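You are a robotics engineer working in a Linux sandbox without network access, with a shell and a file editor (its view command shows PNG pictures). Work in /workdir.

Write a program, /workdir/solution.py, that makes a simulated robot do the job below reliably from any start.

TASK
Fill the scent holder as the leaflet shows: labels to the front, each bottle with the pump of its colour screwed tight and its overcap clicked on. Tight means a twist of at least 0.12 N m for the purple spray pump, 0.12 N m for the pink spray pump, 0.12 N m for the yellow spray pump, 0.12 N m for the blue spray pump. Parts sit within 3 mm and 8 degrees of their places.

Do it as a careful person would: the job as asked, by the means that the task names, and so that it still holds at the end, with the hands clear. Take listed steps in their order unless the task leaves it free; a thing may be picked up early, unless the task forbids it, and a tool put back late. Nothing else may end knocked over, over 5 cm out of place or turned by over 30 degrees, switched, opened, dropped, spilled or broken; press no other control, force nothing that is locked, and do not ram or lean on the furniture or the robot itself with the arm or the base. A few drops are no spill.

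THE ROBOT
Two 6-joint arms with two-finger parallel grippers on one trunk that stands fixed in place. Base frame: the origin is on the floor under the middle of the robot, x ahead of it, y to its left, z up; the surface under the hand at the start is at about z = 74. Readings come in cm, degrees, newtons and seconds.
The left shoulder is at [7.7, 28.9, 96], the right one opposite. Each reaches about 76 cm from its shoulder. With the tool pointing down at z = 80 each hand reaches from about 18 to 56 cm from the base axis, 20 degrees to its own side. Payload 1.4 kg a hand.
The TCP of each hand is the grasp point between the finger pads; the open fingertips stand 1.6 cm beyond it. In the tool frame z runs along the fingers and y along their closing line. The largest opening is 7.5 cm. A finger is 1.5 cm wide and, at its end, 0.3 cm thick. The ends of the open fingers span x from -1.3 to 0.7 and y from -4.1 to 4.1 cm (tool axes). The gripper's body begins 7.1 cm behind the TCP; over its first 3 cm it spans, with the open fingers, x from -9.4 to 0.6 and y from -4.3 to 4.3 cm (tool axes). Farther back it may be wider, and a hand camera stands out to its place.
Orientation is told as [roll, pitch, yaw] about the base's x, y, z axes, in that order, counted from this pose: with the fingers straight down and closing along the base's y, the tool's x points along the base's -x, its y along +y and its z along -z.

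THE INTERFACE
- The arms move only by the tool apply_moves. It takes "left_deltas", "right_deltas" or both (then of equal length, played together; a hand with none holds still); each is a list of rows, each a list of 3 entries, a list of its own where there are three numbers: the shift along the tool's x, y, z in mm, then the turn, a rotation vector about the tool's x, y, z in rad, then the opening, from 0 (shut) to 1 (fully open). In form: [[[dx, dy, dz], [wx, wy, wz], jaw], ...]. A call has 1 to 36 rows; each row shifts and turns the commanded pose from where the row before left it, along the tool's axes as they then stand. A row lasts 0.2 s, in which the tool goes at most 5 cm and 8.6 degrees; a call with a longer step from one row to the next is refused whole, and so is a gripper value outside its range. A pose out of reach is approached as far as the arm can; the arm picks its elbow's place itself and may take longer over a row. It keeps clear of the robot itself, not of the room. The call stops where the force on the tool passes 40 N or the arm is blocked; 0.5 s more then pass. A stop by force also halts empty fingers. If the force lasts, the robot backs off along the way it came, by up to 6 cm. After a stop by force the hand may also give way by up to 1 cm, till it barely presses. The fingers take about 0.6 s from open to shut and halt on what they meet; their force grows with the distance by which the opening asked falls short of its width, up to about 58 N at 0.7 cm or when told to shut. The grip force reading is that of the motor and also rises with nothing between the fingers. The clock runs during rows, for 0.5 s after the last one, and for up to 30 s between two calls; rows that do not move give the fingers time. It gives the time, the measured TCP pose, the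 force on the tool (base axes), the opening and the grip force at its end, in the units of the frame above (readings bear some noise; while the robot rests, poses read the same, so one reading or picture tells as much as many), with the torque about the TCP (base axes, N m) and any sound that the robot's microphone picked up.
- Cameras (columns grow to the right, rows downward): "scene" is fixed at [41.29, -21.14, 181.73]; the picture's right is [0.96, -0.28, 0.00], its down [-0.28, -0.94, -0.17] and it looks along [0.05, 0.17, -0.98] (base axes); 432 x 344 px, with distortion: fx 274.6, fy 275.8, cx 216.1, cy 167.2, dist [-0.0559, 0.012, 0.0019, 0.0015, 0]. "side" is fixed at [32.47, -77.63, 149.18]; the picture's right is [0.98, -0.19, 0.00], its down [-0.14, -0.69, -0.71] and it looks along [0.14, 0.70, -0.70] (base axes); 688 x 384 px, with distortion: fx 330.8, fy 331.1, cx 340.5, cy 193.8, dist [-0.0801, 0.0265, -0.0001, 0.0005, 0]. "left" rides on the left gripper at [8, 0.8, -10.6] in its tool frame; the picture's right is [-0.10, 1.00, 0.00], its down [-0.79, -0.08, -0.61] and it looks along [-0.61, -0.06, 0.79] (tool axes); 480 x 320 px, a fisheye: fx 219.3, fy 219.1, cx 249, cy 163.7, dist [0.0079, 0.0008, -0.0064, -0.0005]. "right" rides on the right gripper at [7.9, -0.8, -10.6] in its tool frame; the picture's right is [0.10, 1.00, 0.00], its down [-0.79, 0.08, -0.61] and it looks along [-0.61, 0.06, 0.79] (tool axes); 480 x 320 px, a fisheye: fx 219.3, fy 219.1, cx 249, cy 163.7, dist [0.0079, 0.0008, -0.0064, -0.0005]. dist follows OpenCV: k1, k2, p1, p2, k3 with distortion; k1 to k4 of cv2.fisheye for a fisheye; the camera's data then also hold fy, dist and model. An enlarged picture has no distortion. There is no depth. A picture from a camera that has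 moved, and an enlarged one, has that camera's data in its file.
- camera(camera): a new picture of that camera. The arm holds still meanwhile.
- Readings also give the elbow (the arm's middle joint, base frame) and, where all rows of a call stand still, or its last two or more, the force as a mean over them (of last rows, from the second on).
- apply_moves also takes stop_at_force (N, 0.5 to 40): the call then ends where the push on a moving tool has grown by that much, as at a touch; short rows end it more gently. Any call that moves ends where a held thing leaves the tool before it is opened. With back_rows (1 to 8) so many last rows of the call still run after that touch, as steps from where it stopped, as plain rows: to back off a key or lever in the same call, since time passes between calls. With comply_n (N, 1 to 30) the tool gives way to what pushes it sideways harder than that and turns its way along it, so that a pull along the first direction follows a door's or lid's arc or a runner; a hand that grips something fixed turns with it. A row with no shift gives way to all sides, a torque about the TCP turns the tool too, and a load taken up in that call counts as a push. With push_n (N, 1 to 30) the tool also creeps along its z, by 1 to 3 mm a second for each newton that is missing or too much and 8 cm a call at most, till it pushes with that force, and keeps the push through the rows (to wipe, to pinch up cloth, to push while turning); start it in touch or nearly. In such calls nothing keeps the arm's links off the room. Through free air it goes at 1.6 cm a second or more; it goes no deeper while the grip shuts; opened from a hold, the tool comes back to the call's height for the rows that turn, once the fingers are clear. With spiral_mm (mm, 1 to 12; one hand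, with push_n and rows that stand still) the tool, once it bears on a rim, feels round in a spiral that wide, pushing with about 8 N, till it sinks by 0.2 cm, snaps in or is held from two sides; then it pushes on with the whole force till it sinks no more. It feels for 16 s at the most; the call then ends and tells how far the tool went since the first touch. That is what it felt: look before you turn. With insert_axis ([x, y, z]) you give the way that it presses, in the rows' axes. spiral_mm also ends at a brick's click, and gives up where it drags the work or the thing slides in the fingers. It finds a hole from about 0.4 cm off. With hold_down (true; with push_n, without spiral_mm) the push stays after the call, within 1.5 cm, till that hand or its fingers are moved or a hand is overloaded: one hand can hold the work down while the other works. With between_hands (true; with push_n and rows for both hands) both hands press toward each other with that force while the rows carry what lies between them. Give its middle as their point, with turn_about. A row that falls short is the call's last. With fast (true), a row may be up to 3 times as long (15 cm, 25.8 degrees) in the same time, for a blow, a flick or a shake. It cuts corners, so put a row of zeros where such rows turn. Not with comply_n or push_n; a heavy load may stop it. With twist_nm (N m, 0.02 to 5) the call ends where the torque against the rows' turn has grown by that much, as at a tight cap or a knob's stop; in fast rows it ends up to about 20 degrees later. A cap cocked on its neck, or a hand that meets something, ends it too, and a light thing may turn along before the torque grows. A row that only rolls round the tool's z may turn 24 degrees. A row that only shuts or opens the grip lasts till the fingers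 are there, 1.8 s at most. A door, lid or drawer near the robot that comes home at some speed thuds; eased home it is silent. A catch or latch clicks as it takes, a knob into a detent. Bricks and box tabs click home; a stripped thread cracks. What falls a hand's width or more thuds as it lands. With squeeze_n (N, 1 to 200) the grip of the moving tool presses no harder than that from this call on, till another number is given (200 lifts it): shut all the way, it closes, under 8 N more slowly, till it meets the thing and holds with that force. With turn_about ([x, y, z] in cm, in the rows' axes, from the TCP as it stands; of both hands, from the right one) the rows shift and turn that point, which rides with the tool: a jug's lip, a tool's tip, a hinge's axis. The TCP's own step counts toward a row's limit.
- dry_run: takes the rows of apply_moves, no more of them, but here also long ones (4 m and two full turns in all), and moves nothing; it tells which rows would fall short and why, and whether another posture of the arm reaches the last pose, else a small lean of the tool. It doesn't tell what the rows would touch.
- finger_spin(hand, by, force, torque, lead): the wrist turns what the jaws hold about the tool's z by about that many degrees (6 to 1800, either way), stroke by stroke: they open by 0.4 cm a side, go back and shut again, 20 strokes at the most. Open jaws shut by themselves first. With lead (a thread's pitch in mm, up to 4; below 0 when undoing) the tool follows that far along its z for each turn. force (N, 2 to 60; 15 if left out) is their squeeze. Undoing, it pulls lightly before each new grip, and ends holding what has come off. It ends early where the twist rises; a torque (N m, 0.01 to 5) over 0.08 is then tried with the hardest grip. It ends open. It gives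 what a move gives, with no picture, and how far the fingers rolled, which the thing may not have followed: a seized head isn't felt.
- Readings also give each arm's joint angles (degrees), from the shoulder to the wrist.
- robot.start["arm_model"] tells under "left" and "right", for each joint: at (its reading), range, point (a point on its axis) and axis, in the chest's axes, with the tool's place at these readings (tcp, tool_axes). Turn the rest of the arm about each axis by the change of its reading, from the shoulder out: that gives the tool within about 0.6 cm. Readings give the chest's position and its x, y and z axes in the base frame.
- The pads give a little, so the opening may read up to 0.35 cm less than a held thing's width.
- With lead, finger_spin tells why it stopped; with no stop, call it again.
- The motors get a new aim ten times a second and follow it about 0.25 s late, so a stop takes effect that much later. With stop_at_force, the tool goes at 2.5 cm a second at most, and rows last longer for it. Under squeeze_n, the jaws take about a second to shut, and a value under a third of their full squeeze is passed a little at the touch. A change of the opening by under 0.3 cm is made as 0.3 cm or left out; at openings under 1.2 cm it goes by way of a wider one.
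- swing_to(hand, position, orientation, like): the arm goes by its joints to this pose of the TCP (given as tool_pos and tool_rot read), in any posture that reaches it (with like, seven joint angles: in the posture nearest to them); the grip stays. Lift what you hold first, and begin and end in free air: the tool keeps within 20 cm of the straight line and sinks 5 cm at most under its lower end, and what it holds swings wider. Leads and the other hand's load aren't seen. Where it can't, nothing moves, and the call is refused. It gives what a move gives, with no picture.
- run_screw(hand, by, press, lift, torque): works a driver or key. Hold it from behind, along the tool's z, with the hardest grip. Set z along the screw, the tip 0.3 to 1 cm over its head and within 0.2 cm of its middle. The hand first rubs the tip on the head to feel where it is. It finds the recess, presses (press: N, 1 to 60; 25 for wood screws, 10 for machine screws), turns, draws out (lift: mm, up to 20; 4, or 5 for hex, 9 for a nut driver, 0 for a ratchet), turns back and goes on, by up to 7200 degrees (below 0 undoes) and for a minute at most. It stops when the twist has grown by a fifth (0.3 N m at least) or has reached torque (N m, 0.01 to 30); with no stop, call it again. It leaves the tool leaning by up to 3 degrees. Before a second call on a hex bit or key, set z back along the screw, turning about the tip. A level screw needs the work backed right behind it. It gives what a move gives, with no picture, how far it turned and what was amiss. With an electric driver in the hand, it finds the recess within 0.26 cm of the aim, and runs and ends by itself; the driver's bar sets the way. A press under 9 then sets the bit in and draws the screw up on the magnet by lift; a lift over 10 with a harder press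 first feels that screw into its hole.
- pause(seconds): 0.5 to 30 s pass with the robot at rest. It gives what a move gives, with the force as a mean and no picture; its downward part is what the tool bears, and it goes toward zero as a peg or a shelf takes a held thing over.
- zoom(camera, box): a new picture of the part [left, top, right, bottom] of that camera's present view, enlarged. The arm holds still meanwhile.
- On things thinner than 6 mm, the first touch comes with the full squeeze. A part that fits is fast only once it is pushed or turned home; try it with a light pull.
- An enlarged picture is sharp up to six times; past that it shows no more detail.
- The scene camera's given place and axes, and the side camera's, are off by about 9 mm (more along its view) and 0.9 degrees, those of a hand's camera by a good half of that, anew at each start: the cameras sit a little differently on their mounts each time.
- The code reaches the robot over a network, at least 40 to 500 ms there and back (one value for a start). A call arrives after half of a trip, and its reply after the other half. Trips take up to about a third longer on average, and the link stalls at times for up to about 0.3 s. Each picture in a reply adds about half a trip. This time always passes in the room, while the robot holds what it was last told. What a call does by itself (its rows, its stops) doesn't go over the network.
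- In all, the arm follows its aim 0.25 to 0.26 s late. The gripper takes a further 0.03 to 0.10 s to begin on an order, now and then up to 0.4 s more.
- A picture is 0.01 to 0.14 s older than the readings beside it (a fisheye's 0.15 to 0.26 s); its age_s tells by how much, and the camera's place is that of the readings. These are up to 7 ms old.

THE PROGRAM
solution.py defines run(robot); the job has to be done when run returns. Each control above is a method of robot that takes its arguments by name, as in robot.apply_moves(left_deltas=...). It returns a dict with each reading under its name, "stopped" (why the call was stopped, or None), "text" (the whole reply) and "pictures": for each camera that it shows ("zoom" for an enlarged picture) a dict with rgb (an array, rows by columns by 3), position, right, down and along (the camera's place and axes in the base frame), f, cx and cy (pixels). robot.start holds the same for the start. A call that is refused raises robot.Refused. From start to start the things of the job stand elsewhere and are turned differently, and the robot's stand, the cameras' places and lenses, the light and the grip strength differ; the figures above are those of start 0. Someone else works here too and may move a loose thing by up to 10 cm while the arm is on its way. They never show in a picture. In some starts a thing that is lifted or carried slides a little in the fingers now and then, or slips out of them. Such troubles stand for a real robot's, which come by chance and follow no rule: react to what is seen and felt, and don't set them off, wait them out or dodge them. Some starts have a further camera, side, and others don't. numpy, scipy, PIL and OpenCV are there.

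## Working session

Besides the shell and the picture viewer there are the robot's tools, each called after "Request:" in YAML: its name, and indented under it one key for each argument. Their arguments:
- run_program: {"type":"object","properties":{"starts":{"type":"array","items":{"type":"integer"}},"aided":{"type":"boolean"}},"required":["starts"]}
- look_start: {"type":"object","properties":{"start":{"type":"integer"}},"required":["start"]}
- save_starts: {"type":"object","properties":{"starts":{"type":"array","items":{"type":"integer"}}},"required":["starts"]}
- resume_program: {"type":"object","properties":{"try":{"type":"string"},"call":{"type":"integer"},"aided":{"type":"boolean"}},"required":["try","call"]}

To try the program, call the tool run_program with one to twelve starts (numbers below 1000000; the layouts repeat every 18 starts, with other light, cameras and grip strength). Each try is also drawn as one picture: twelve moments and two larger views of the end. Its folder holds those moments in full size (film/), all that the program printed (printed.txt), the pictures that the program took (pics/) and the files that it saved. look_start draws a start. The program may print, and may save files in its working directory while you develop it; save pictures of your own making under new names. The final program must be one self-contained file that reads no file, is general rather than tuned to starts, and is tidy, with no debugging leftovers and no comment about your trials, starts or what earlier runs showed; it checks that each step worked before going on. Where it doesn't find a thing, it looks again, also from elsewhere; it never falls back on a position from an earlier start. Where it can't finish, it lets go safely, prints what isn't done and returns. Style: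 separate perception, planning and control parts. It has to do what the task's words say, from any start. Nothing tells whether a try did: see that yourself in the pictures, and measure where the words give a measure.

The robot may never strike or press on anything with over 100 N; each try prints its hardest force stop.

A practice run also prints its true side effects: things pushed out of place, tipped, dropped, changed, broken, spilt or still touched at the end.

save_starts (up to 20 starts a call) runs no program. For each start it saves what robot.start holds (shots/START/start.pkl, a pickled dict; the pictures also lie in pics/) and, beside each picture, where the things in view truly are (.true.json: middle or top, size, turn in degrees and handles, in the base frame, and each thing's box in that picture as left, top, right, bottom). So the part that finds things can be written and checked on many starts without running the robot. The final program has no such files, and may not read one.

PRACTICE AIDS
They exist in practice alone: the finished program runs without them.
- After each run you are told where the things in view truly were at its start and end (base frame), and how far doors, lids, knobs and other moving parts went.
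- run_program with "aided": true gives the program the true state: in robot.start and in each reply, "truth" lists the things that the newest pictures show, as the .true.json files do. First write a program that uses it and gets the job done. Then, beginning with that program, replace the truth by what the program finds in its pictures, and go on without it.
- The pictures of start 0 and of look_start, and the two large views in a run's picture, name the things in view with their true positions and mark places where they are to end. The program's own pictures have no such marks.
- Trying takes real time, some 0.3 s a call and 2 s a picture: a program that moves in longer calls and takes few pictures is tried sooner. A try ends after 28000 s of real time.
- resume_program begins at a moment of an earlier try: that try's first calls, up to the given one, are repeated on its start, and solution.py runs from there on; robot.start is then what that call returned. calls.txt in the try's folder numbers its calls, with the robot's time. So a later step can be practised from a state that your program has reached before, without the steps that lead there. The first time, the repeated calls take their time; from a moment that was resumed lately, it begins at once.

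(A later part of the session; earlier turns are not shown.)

```bash
cd /workdir/dev && cat dbg.py && cat src/4_control.py
```

```text
import pickle, io, time, os, base64, zlib, traceback
LOGF=open('log.txt','w',buffering=1); NC=[0]; NP=[0]; RAW=[]; CLK=[0]; T0=time.time()
def say(*a):
    LOGF.write('[%d %.0fs] '%(NC[0],CLK[0])+' '.join(np.array2string(x,precision=2,suppress_small=True,max_line_width=200) if isinstance(x,np.ndarray) else ('%.2f'%x if isinstance(x,float) else str(x)) for x in a)+'\n')
def pz(T): return 'xyz %s yaw %.1f lean %.1f'%(T[:3,3].round(2),yaw_of(T),lean_of(T))
def tz(T): return 'xyz %s head %.0f lean %.0f'%(T[:3,3].round(1),np.degrees(np.arctan2(-T[0,1],T[1,1])),180-lean_of(T))
class Spy:
    def __init__(s,r): s.r=r; s.start=r.start; s.Refused=r.Refused; s.last=None
    def __getattr__(s,n):
        f=getattr(s.r,n)
        def g(**k):
            r=f(**k); NC[0]+=1; CLK[0]=r.get('clock',CLK[0]); s.last=r
            if r.get('stopped'): say('STOP',r['stopped'])
            for l in r['text'].split('\n'):
                if any(w in l.lower() for w in ('sound','click','thud','crack','heard','short','slid','left the')): say('TEXT',l[:300])
            RAW.append((NC[0],n,k,{a:b for a,b in r.items() if a!='pictures'}))
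            return r
        return g
def shot(picture,bodies=(),others=(),tag=''):
    im=np.clip(picture.rgb[...,::-1]*230,0,255).astype(np.uint8).copy()
    for b in bodies:
        for e in visible_edges(picture,b,[o for o in others if o is not b]):
            off,q=find_edge(picture,e,3)
            for x,f,s in zip(e.pixels,off,q):
                ok=s>.3 and abs(f)<1.8
                cv2.circle(im,tuple(int(round(v)) for v in x),1,(0,255,0) if ok else (0,0,255),-1)
    if picture.joints is not None: im=im[::-1,::-1].copy()
    cv2.putText(im,'%d %s'%(NC[0],tag),(3,14),0,0.5,(0,255,255),1); NP[0]+=1
    cv2.imwrite('o%04d_%03d.jpg'%(NC[0],NP[0]),im)
DEPTH=[0]
def _wrap_fit(f,name):
    def g(picture,*a,**k):
        DEPTH[0]+=1
        try: r=f(picture,*a,**k)
        finally: DEPTH[0]-=1
        if DEPTH[0]==0:
            keep_case(name,picture,a,k,r)
            shape=a[0].shape if name=='fit' else a[0]; others=a[2 if name=='fit' else 3] if len(a)>(2 if name=='fit' else 3) else k.get('others',())
            if shape[0].paint!='dark' and picture.rgb.shape[0]<700:
                shot(picture,[Body(shape,r.pose)] if r.pose is not None else [],others,'%s %s %.2f'%(name,shape[0].paint,r.score))
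            if shape[0].paint!='dark': say('   ',name,shape[0].paint,float(r.score),pz(r.pose) if r.pose is not None else None)
        return r
    return g
fit=_wrap_fit(fit,'fit'); track=_wrap_fit(track,'fit'); search=_wrap_fit(search,'search')
_ha=height_on_axis
def height_on_axis(picture,shape,base,heights,others):
    DEPTH[0]+=1; r=_ha(picture,shape,base,heights,others); DEPTH[0]-=1; say('    axis fit ',float(r[0]),float(r[1])); shot(picture,[Body(shape,base@shift(z=r[0]))],others,'axis %.2f %.2f'%r); return r
_settle=Arm.settle
def _s(self,goal,*a,**k):
    n=NC[0]; p=a[0] if a else k.get('point',(0,0,PAD)); m=self.miss(goal,p); r=_settle(self,goal,*a,**k); say('    settle',m[:3],'->',self.miss(goal,p)[:3],float(r),'in',NC[0]-n); return r
Arm.settle=_s
_lu=Arm.line_up; PL=[0]
def _l(self,goal,p,*a,**k):
    n=NC[0]; m=self.miss(goal,p); r=_lu(self,goal,p,*a,**k); PL[0]+=1; say('    line_up',m[:3],'->',self.miss(goal,p)[:3],float(r),'in',NC[0]-n); return r
Arm.line_up=_l
def _mk(name):
    f=getattr(Arm,name)
    def g(self,goal,p,*a,**k):
        n=NC[0]; r=f(self,goal,p,*a,**k); say('   ','hoist' if len(a)>1 and a[1]==-1 else name,float(r),self.miss(goal,p)[:3],self.force,'in',NC[0]-n); return r
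    setattr(Arm,name,g)
_mk('plunge'); _mk('sink')
_tw=Arm.twist.fget
Arm.twist=property(lambda self:(say('    twist %.3f head %.0f'%(_tw(self),heading_of(self.tool)),self.force),_tw(self))[1])
_sc=Job.sight_stack
Job.sight_stack=lambda self,arm,*p:(lambda r:(say('  stack',float(r[1]),pz(r[0])),r)[1])(_sc(self,arm,*p))
_fd=Job.feed
def _f(self,arm,sight,depth,*a,**k):
    n=PL[0]; r=_fd(self,arm,sight,depth,*a,**k); g=sight(); m=-arm.miss(self.holding(g),self.in_hand[:3,3]); al=arm.camera[:2,2]/np.linalg.norm(arm.camera[:2,2])
    say('FED',self.held,float(depth),'tries',PL[0]-n,np.r_[m[:2]@al,m[:2]@(al[::-1]*[-1,1]),m[2]])
Job.feed=_f
_st=Planner.stroke
Planner.stroke=lambda self,*a:(lambda r:(say(r),r)[1])(_st(self,*a))
_pr=Arm.press
def _p(self,point,forces,done,*a):
    s=self.tool; return _pr(self,point,forces,lambda:(say('    press',self.force,self.miss(s,point)[:3],self.sounds),done())[1],*a)
Arm.press=_p
STATES=[]
_send=Arm.send
def _sd(self,aims,**k):
    r=_send(self,aims,**k); STATES.append((NC[0],self.hand,self.q,self.aim.copy(),self.aim_known,self.force,np.array(self.reading[self.hand+'_ft_torque']),self.chain.jacobian(self.q,self.chain.forward(self.q)[0][0,:3,3]))); return r
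Arm.send=_sd
def _trace(cls,names):
    for n in names:
        def mk(f,n):
            def g(self,*a,**k):
                say(n,*[tz(x) if isinstance(x,np.ndarray) and x.shape==(4,4) else getattr(x,'hand',x) for x in a if not isinstance(x,(list,Picture))]); return f(self,*a,**k)
            return g
        if hasattr(cls,n): setattr(cls,n,mk(getattr(cls,n),n))
_trace(Job,'survey calibrate inspect pick release go seat set_down insert screw cover click recover'.split())
class _P(pickle.Pickler):
    def persistent_id(s,o):
        if isinstance(o,Spy): return 'robot'
        if isinstance(o,type) and globals().get(o.__name__) is o and o.__module__==Job.__module__: return o.__name__
CASES=[]; NZ=[0]
_zoom=Cameras.zoom
def _z(self,name,low,high):
    p=_zoom(self,name,low,high); p.src=(NZ[0],name,self.gains[name]); NZ[0]+=1; return p
Cameras.zoom=_z
def _key(b): return b
def keep_case(name,picture,a,k,r):
    if hasattr(picture,'src'):
        b=io.BytesIO(); _P(b).dump(dict(n=NC[0],name=name,src=picture.src,focal=picture.focal,centre=picture.centre,camera=picture.camera,joints=picture.joints,a=a,k=k,r=r)); CASES.append(zlib.compress(b.getvalue()))
def checkpoint(job,tag):
    b=io.BytesIO(); job.cameras.lenses={n:{**{k:v for k,v in d.items()},'rgb':np.zeros(d['rgb'].shape,np.uint8)} for n,d in job.cameras.lenses.items()}
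    _P(b).dump(job); open('ck_%04d_%s.b64'%(NC[0],tag),'w').write(base64.b64encode(zlib.compress(b.getvalue())).decode()); say('CHECKPOINT',tag)
def restore(robot,text,n):
    class U(pickle.Unpickler):
        def persistent_load(s,p): return robot if p=='robot' else globals()[p]
    NC[0]=n; return U(io.BytesIO(zlib.decompress(base64.b64decode(text)))).load()
def guarded(main):
    def run(robot):
        try: main(Spy(robot))
        except Exception as e: say('EXC',[(f.name,f.lineno) for f in traceback.extract_tb(e.__traceback__) if len(f.name)>3],repr(e)); print(repr(e)[:150])
        say('END real %.0f s'%(time.time()-T0)); pickle.dump(RAW,open('raw.pkl','wb')); pickle.dump(STATES,open('states.pkl','wb')); pickle.dump((NZ[0],CASES),open('cases.pkl','wb'))
    return run


# ======================================================================================
# Control
# ======================================================================================

class Arm:
    """Moves one arm. Each joint is aimed past its goal by as much as friction holds it back.

    A joint cannot creep: it sticks, then jumps. Steps below a degree are therefore made by
    a short pulse of its aim, of which it follows the share YIELD beyond a dead zone.
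    """

    FRICTION = np.radians([0.45, 1.65, 1.1, 0.85, 0.85, 0.8])
    STIFFNESS = np.array([80, 80, 80, 10, 10, 10])
    STILL, PLAY, LONGEST_TAP = np.radians([0.06, 0.2, 0.9])
    YIELD = 0.42
    ALL, SHOULDER, SIDEWAYS = np.array([[1] * 6, [0, 1, 0, 0, 0, 0], [0.25, 0, 0, 1, 1, 1]])
    TAPPED_TOGETHER = np.array([[0, 1, 0, 0, 0, 1], [0, 0, 1, 0, 1, 0], [1, 0, 0, 1, 0, 0]])

    def __init__(self, robot, hand, model):
        self.robot, self.hand, self.model, self.chain = robot, hand, model, model.chain
        self.sounds = []
        self.note(robot.start)
        self.aim, self.drive, self.aim_known = self.q.copy(), self.q.copy(), False
        self.bias, self.band, self.dead = np.zeros(6), self.FRICTION.copy(), 1.55 * self.FRICTION
        self.sense = np.zeros(6)
        self.jaw = FULL_OPENING

    def note(self, reading):
        """Takes over a reply; the tool's place refines the coarser joint readings."""
        self.reading = reading
        q = np.radians(np.array(reading[self.hand + "_joint angles"])[Chain.MOVING])
        place = self.chain.forward(q)[0][0, :3, 3]
        slopes = self.chain.jacobian(q, place)[:3]
        miss = np.array(reading[self.hand + "_tool_pos"]) - place
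        self.q = q + slopes.T @ np.linalg.solve(slopes @ slopes.T + 400 * np.eye(3), miss)
        self.width = reading[self.hand + "_gripper_width"]
        self.force = np.array(reading[self.hand + "_wrist_force"])
        self.torque = np.array(reading[self.hand + "_ft_torque"])
        if reading.get("heard"):
            self.sounds.append(str(reading["heard"]))

    @property
    def tool(self):
        return self.model.tool(self.q)

    @property
    def camera(self):
        return self.tool @ self.model.mount

    @property
    def fingers(self):
        return Body(finger_shape(round(self.width, 1)), self.tool)

    @property
    def twist(self):
        """The torque against a clockwise turn about the vertical, as the last joint feels it."""
        along = read_pose(self.reading, self.hand)[:3, 2]
        return self.torque @ along / along[2]

    def heard(self, *words):
        return any(word in sound for sound in self.sounds for word in words)

    def swing(self, q):
        """Goes to these joint angles by an absolute command, so the aim is known again."""
        T = self.chain.forward(q)[0][0]
        angles = Rotation.from_matrix(T[:3, :3] @ TOOL_DOWN).as_euler("xyz", degrees=True)
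        self.note(self.robot.swing_to(hand=self.hand, position=T[:3, 3].tolist(),
                                      orientation=angles.tolist(),
                                      like=np.insert(np.degrees(q), 2, 0).tolist()))
        self.aim, self.aim_known = q.copy(), True
        self.bias[:], self.sense[:] = 0, 0

    def send(self, aims, **options):
        """Plays joint aims as rows of tool steps."""
        low, high = self.chain.limits
        aims = np.clip(aims, low + 0.01, high - 0.01)
        poses = self.chain.forward(np.vstack([self.aim, aims]))[0]
        rows, last = [], poses[0]
        for target in poses[1:]:
            step = to_twist(inverse(last) @ target)
            parts = int(max(np.linalg.norm(step[:3]) / 4.8, np.linalg.norm(step[3:]) / 0.145)) + 1
            spin = Rotation.from_rotvec(-np.outer(np.arange(parts), step[3:] / parts))
            rows += [[move.tolist(), (step[3:] / parts).tolist(), self.jaw / FULL_OPENING]
                     for move in spin.apply(10 * step[:3] / parts)]
            last = target
        for first in range(0, len(rows), 36):
            self.note(self.robot.apply_moves(**{self.hand + "_deltas": rows[first:first + 36]},
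                                             **options))
            if self.reading["stopped"]:
                self.aim, self.aim_known = self.q + self.bias, False
                raise Setback(f"the {self.hand} arm was stopped: {self.reading['stopped']}")
        self.aim = aims[-1]

    def set_jaw(self, opening, squeeze=None):
        self.jaw = opening
        options = {} if squeeze is None else {"squeeze_n": squeeze}
        self.send([self.aim] * (2 if squeeze is None else 4), **options)

    def follow_joints(self, goals):
        """Drives the joints through these angles; at the end they ease off, lest they creep."""
        goals = np.array(goals)
        for k in range(len(goals) - 2, -1, -1):
            goals[k] = np.clip(goals[k + 1], goals[k] - self.PLAY, goals[k] + self.PLAY)
        aims, q, slack = [], self.q, self.aim - self.q
        for goal in goals:
            moving = abs(goal - q) > self.STILL
            sense = np.sign(goal - q)
            slack = np.where(moving, self.bias + sense * self.band, slack)
            self.sense = np.where(moving, sense, self.sense)
            q = np.where(moving, goal, q)
            aims.append(q + slack)
        self.drive = aims[-1]
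        eased = q + self.bias + np.clip(slack - self.bias, -0.4 * self.band, 0.4 * self.band)
        self.send(aims + [self.drive] * 3 + [eased])

    def follow(self, poses):
        goals = self.model.joints(poses)
        if np.isnan(goals).any():
            raise Setback(f"a pose is out of the {self.hand} arm's reach")
        self.follow_joints(goals)

    def learn(self, before, old_sense, driven=True):
        """Joints that have just moved freely show where their friction lets go."""
        moved = (self.q - before) * self.sense > self.STILL
        excess = (self.drive - self.q - self.bias) * self.sense - self.band
        excess = np.where(driven & (moved | (excess > 0)), excess, 0)
        widen = np.clip(self.band + excess / 2 * (old_sense == -self.sense),
                        0.5 * self.FRICTION, 1.7 * self.FRICTION) - self.band
        self.band += widen
        self.bias += (excess - widen) * self.sense

    def move(self, goal, step=1.5, leg=10.0):
        """Goes straight to a pose through free air; each leg makes up for the one before."""
        for target in line(self.tool, goal, leg):
            before, old_sense = self.q, self.sense
            self.follow(line(self.tool, target, step))
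            self.learn(before, old_sense)

    def tap(self, step):
        """Makes a small step of the joints by pulses, and learns their dead zones from it."""
        before, rest, sense = self.q, self.q + self.bias, np.sign(step)
        pulses = (sense * self.dead + step / self.YIELD) * self.TAPPED_TOGETHER
        self.send([rest, *(aim for pulse in pulses if pulse.any() for aim in (rest + pulse, rest)),
                   rest + step])
        lack = (step - self.q + before) * sense / self.YIELD
        lack = np.where(abs(self.q - before) < self.STILL, np.maximum(lack, 0.3 * self.FRICTION), lack)
        self.bias += 0.35 * lack * sense
        self.dead = np.clip(self.dead + 0.35 * lack * abs(sense), self.FRICTION, 2.4 * self.FRICTION)
        self.sense = self.sense * (sense == 0)

    def miss(self, goal, point):
        """What the tool lacks to the goal: the shift of a point in its frame, and the turn."""
        tool = self.tool
        return np.r_[apply(goal, point) - apply(tool, point),
                     Rotation.from_matrix(goal[:3, :3] @ tool[:3, :3].T).as_rotvec()]

    def height(self, goal, point):
        """How far the point still stands above its goal."""
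        return -self.miss(goal, point)[2]

    def slopes(self, point):
        return self.chain.jacobian(self.q, apply(self.tool, point))

    def joint_step(self, miss, slopes, least, joints=ALL):
        """The step that makes up for a miss, without the joints that would hardly move."""
        for _ in range(3):
            usable = slopes * joints
            step = joints * np.linalg.solve(usable.T @ usable + 2 * np.eye(6), usable.T @ miss)
            joints = joints * (abs(step) > least)
        return step * (joints > 0)

    def correct(self, weights, miss, point, joints=ALL):
        """One step against a weighted miss. Tells whether any joint was worth moving."""
        slopes = weights @ self.slopes(point)
        step = self.joint_step(weights @ miss, slopes, 0.02 / (np.linalg.norm(slopes, axis=0) + 1e-6),
                               joints)
        if abs(step).max() > self.LONGEST_TAP:
            before, old_sense = self.q, self.sense
            step *= abs(step) > 0.25 * self.FRICTION
            self.follow_joints([self.q + step])
            self.learn(before, old_sense, step != 0)
        elif step.any():
            self.tap(step)
        return step.any()

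    def settle(self, goal, point=(0, 0, PAD), within=0.1, tries=6, height=1.0):
        """Corrects until the point is within reach of its goal. Returns what is left."""
        weights = np.diag([1, 1, height, 7, 7, 7])
        for attempt in range(tries + 1):
            miss = self.miss(goal, point)
            left = np.linalg.norm((weights @ miss).reshape(2, 3), axis=1).max()
            if left < within or attempt == tries or not self.correct(weights, miss, point):
                return left

    def line_up(self, goal, point, radius=0.0, within=0.04, tries=8):
        """Brings the point, sideways, onto the arc on which the shoulder lowers it to its goal.

        The yaw counts by as much as it shifts a corner at this radius.
        """
        for attempt in range(tries + 1):
            if self.height(goal, point) < 0.2:
                self.hoist(shift(z=0.3) @ goal, point)
            miss, slopes = self.miss(goal, point), self.slopes(point)
            weights = np.diag([1, 1, 0, 0, 0, radius])
            weights[:2, 2] = -slopes[:2, 1] / slopes[2, 1]
            left = np.linalg.norm(weights @ miss)
            if (left < within or attempt == tries
                    or not self.correct(weights, miss, point, self.SIDEWAYS)):
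                return left

    def plunge(self, goal, point, lag=0.9, sense=1):
        """Lowers the point by the shoulder alone until it catches. Returns the height left."""
        rest, slope = self.q + self.bias, -self.slopes(point)[2, 1]
        left = asked = start = sense * self.height(goal, point)
        while left > 0.05 and left - asked < lag:
            asked = min(asked, left) - 0.35
            self.send([rest + sense * self.SHOULDER * ((start - asked) / slope + self.band)] * 4)
            left = sense * self.height(goal, point)
        return left

    def hoist(self, goal, point):
        self.plunge(goal, point, 2.0, -1)
        self.send([self.q + self.bias])

    def sink(self, goal, point, step=0.4, lag=0.7):
        """Goes straight down in short steps until it catches. Returns the height left."""
        weights = np.diag([1, 1, 1, 7, 7, 7])
        height = asked = self.height(goal, point)
        while height > 0.1 and height - asked < lag:
            asked = min(asked, height) - step
            self.follow_joints([self.q + self.joint_step(
                weights @ self.miss(shift(z=asked) @ goal, point), weights @ self.slopes(point),
                0.15 * self.FRICTION)])
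            height = self.height(goal, point)
        return height

    def press(self, point, forces, done, give=0.6):
        """Presses down at a point of the tool, ever harder, until `done` says so."""
        rest, start = self.q + self.bias, self.tool
        per_newton = -self.slopes(point)[2] / 100 / self.STIFFNESS
        for force in forces:
            self.send([rest + force * per_newton] * 4)
            if done() or np.linalg.norm(self.miss(start, point)[:3]) > give:
                break
        self.send([self.q + self.bias + share * force * per_newton for share in (0.7, 0.4, 0.2, 0)])
```

View /workdir/runs/037_start0/film.png

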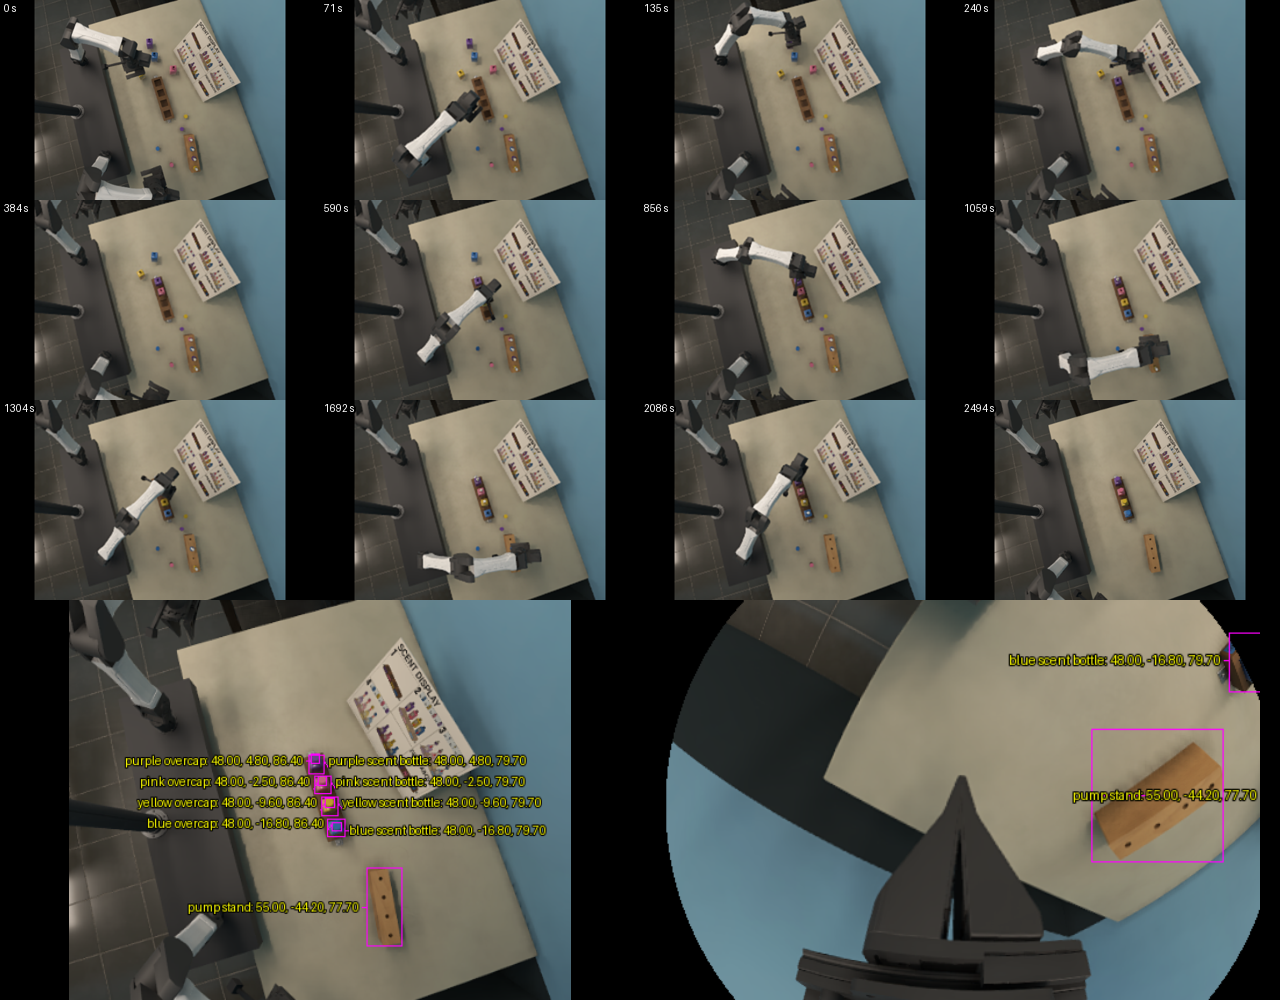

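```bash
cd /workdir/dev && cat lg.sh; ./lg.sh 037_start2 506 620 v | cut -c1-170 | head -150
```

```text
#!/bin/bash
# lg.sh run from to : log lines between call numbers (v as 4th argument: with fits)
cd /workdir/runs/$1*; awk -v a=$2 -v b=$3 '/^\[/{n=substr($1,2)+0} n>=a&&n<=b' log.txt | if [ "$4" = v ]; then cat; else grep -v " fit \| search "; fi | sed 's/\[ */[/g; s/  */ /g' | cut -c1-150
[506 976s] fit blue 0.96 xyz [48.39 -12.2 74.77] yaw -90.1 lean 0.4
[506 976s] stack 0.00 xyz [48.39 -12.2 74.77] yaw -90.1 lean 0.4
[506 976s] DONE blue bottle
[506 976s] CHECKPOINT bluebottle
[506 976s] inspect purple pump
[506 976s] go left xyz [19. 50. 97.] head 58 lean 0
[508 988s] go right xyz [54.6 -30.7 93.6] head -2 lean 20
[510 994s] search purple 0.67 xyz [58.35 -32.34 81.14] yaw 91.2 lean 0.5
[510 994s] fit purple 0.76 xyz [58.37 -32.35 81.1 ] yaw 90.6 lean 0.8
[510 994s] pick right purple pump xyz [0.2 0.5 1.9] head -110 lean 35
[510 994s] go right xyz [57.9 -32.2 88.3] head -19 lean 35
[512 998s] search purple 0.79 xyz [58.21 -32.31 81.1 ] yaw 92.3 lean 0.6
[512 998s] fit purple 0.84 xyz [58.26 -32.35 81.06] yaw 90.7 lean 1.2
[514 1001s] search purple 0.86 xyz [58.25 -32.33 80.97] yaw 87.9 lean 1.4
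[516 1006s] settle [0.04 0.07 -0.62] -> [0.03 -0.07 0.54] 0.18 in 2
[523 1022s] settle [-0.39 -0.11 -0.61] -> [0.21 0.2 0.12] 0.32 in 6
[524 1022s] search purple 0.84 xyz [58.44 -32.43 81.03] yaw 89.5 lean 1.0
[525 1025s] settle [0.39 0.1 0.18] -> [0.12 -0. 0.06] 0.13 in 1
[527 1027s] fit purple 0.93 xyz [58.36 -32.45 81.03] yaw 89.2 lean 1.3
[532 1038s] fit purple 0.93 xyz [58.4 -32.6 89.27] yaw 89.1 lean 0.9
[532 1038s] insert right purple pump
[532 1038s] go right xyz [48.7 8.6 94.8] head 44 lean 35
[535 1048s] fit purple 0.88 xyz [49.25 9.8 93.35] yaw 154.9 lean 1.7
[536 1048s] fit purple 0.80 xyz [49.19 8.7 74.54] yaw -90.9 lean 0.5
[536 1048s] stack 0.00 xyz [49.19 8.7 74.54] yaw -90.9 lean 0.5
[538 1054s] settle [-0.08 -1.22 -1.69] -> [-0.07 0.05 0.11] 0.11 in 2
[539 1054s] fit purple 0.83 xyz [49.79 9.13 91.29] yaw 154.1 lean 1.6
[540 1054s] fit purple 0.78 xyz [49.33 8.55 74.57] yaw -91.0 lean 0.3
[540 1054s] stack 0.00 xyz [49.33 8.55 74.57] yaw -91.0 lean 0.3
[541 1057s] hoist -0.26 [-0.76 -0.87 -0.26] [-1.9 -1.8 -3.5] in 1
[550 1074s] line_up [-0.52 -0.71 -0.1 ] -> [-0.56 -0.47 -3.69] 0.21 in 10
[561 1092s] plunge -0.10 [0.01 0. 0.1 ] [-5. -5. -0.3] in 11
[562 1092s] fit purple 0.83 xyz [49.23 8.46 90.46] yaw 153.9 lean 3.5
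[563 1092s] fit purple 0.77 xyz [49.19 8.68 74.53] yaw -90.7 lean 0.4
[563 1092s] stack 0.00 xyz [49.19 8.68 74.53] yaw -90.7 lean 0.4
[563 1092s] FED purple pump 0.90 tries 1 [-0.21 -0.12 -0.7 ]
[564 1092s] fit purple 0.88 xyz [48.9 8.11 90.7 ] yaw 153.8 lean 4.9
[565 1092s] fit purple 0.77 xyz [49.19 8.68 74.53] yaw -90.8 lean 0.4
[565 1092s] stack 0.00 xyz [49.19 8.68 74.53] yaw -90.8 lean 0.4
[570 1106s] fit purple 0.63 xyz [50.12 9.17 84.38] yaw 153.9 lean 0.9
[571 1106s] fit purple 0.70 xyz [49.31 8.75 74.42] yaw -90.9 lean 0.4
[571 1106s] stack 0.00 xyz [49.31 8.75 74.42] yaw -90.9 lean 0.4
[576 1116s] hoist 0.05 [-0.67 -0.4 0.05] [5.8 5.7 0.2] in 5
[581 1125s] settle [-0.47 -0.37 0.35] -> [0.19 0.15 0.2 ] 0.27 in 4
[582 1125s] fit purple 0.69 xyz [49.76 9.28 84.41] yaw 154.3 lean 1.1
[583 1125s] fit purple 0.52 xyz [49.09 8.64 74.55] yaw -91.2 lean 0.2
[583 1125s] stack 0.00 xyz [49.09 8.64 74.55] yaw -91.2 lean 0.2
[589 1137s] hoist 0.24 [0.1 -0.01 0.24] [4. 4.3 -2.2] in 6
[599 1153s] hoist 0.03 [0.87 0.67 0.03] [4.2 3.9 -0.4] in 8
[607 1168s] line_up [-0.63 -0.57 -0.07] -> [-0.07 -0.07 -0.35] 0.03 in 24
[609 1171s] plunge -0.82 [0.22 0.2 0.82] [0.6 0.5 2.1] in 2
[610 1171s] fit purple 0.80 xyz [48.84 8.43 82.62] yaw 154.1 lean 4.5
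[611 1171s] fit purple 0.55 xyz [49.18 8.96 74.53] yaw -89.6 lean 0.2
[611 1171s] stack 0.00 xyz [49.18 8.96 74.53] yaw -89.6 lean 0.2
[611 1171s] FED purple pump 0.90 tries 1 [-0.61 -0.1 -1.71]
[611 1171s] release right
[613 1177s] TEXT heard: thud
[614 1179s] screw purple pump
[614 1179s] Stroke(hand='left', lean=20, first=np.int64(55), last=np.int64(-105))
[614 1179s] go right xyz [19. -50. 97.] head -58 lean 0
[616 1191s] go left xyz [49. 8.7 90.9] head 55 lean 20
[618 1198s] fit purple 0.09 xyz [49.2 9.01 74.85] yaw -89.9 lean 0.0
[618 1198s] axis fit 8.43 0.08
[618 1198s] EXC [('install', 1913), ('screw', 1817), ('sight', 1803), ('<lambda>', 1983), ('sight_stack', 1634)] Setback('the purple pump is not in it
[618 1198s] END real 1049 s
```

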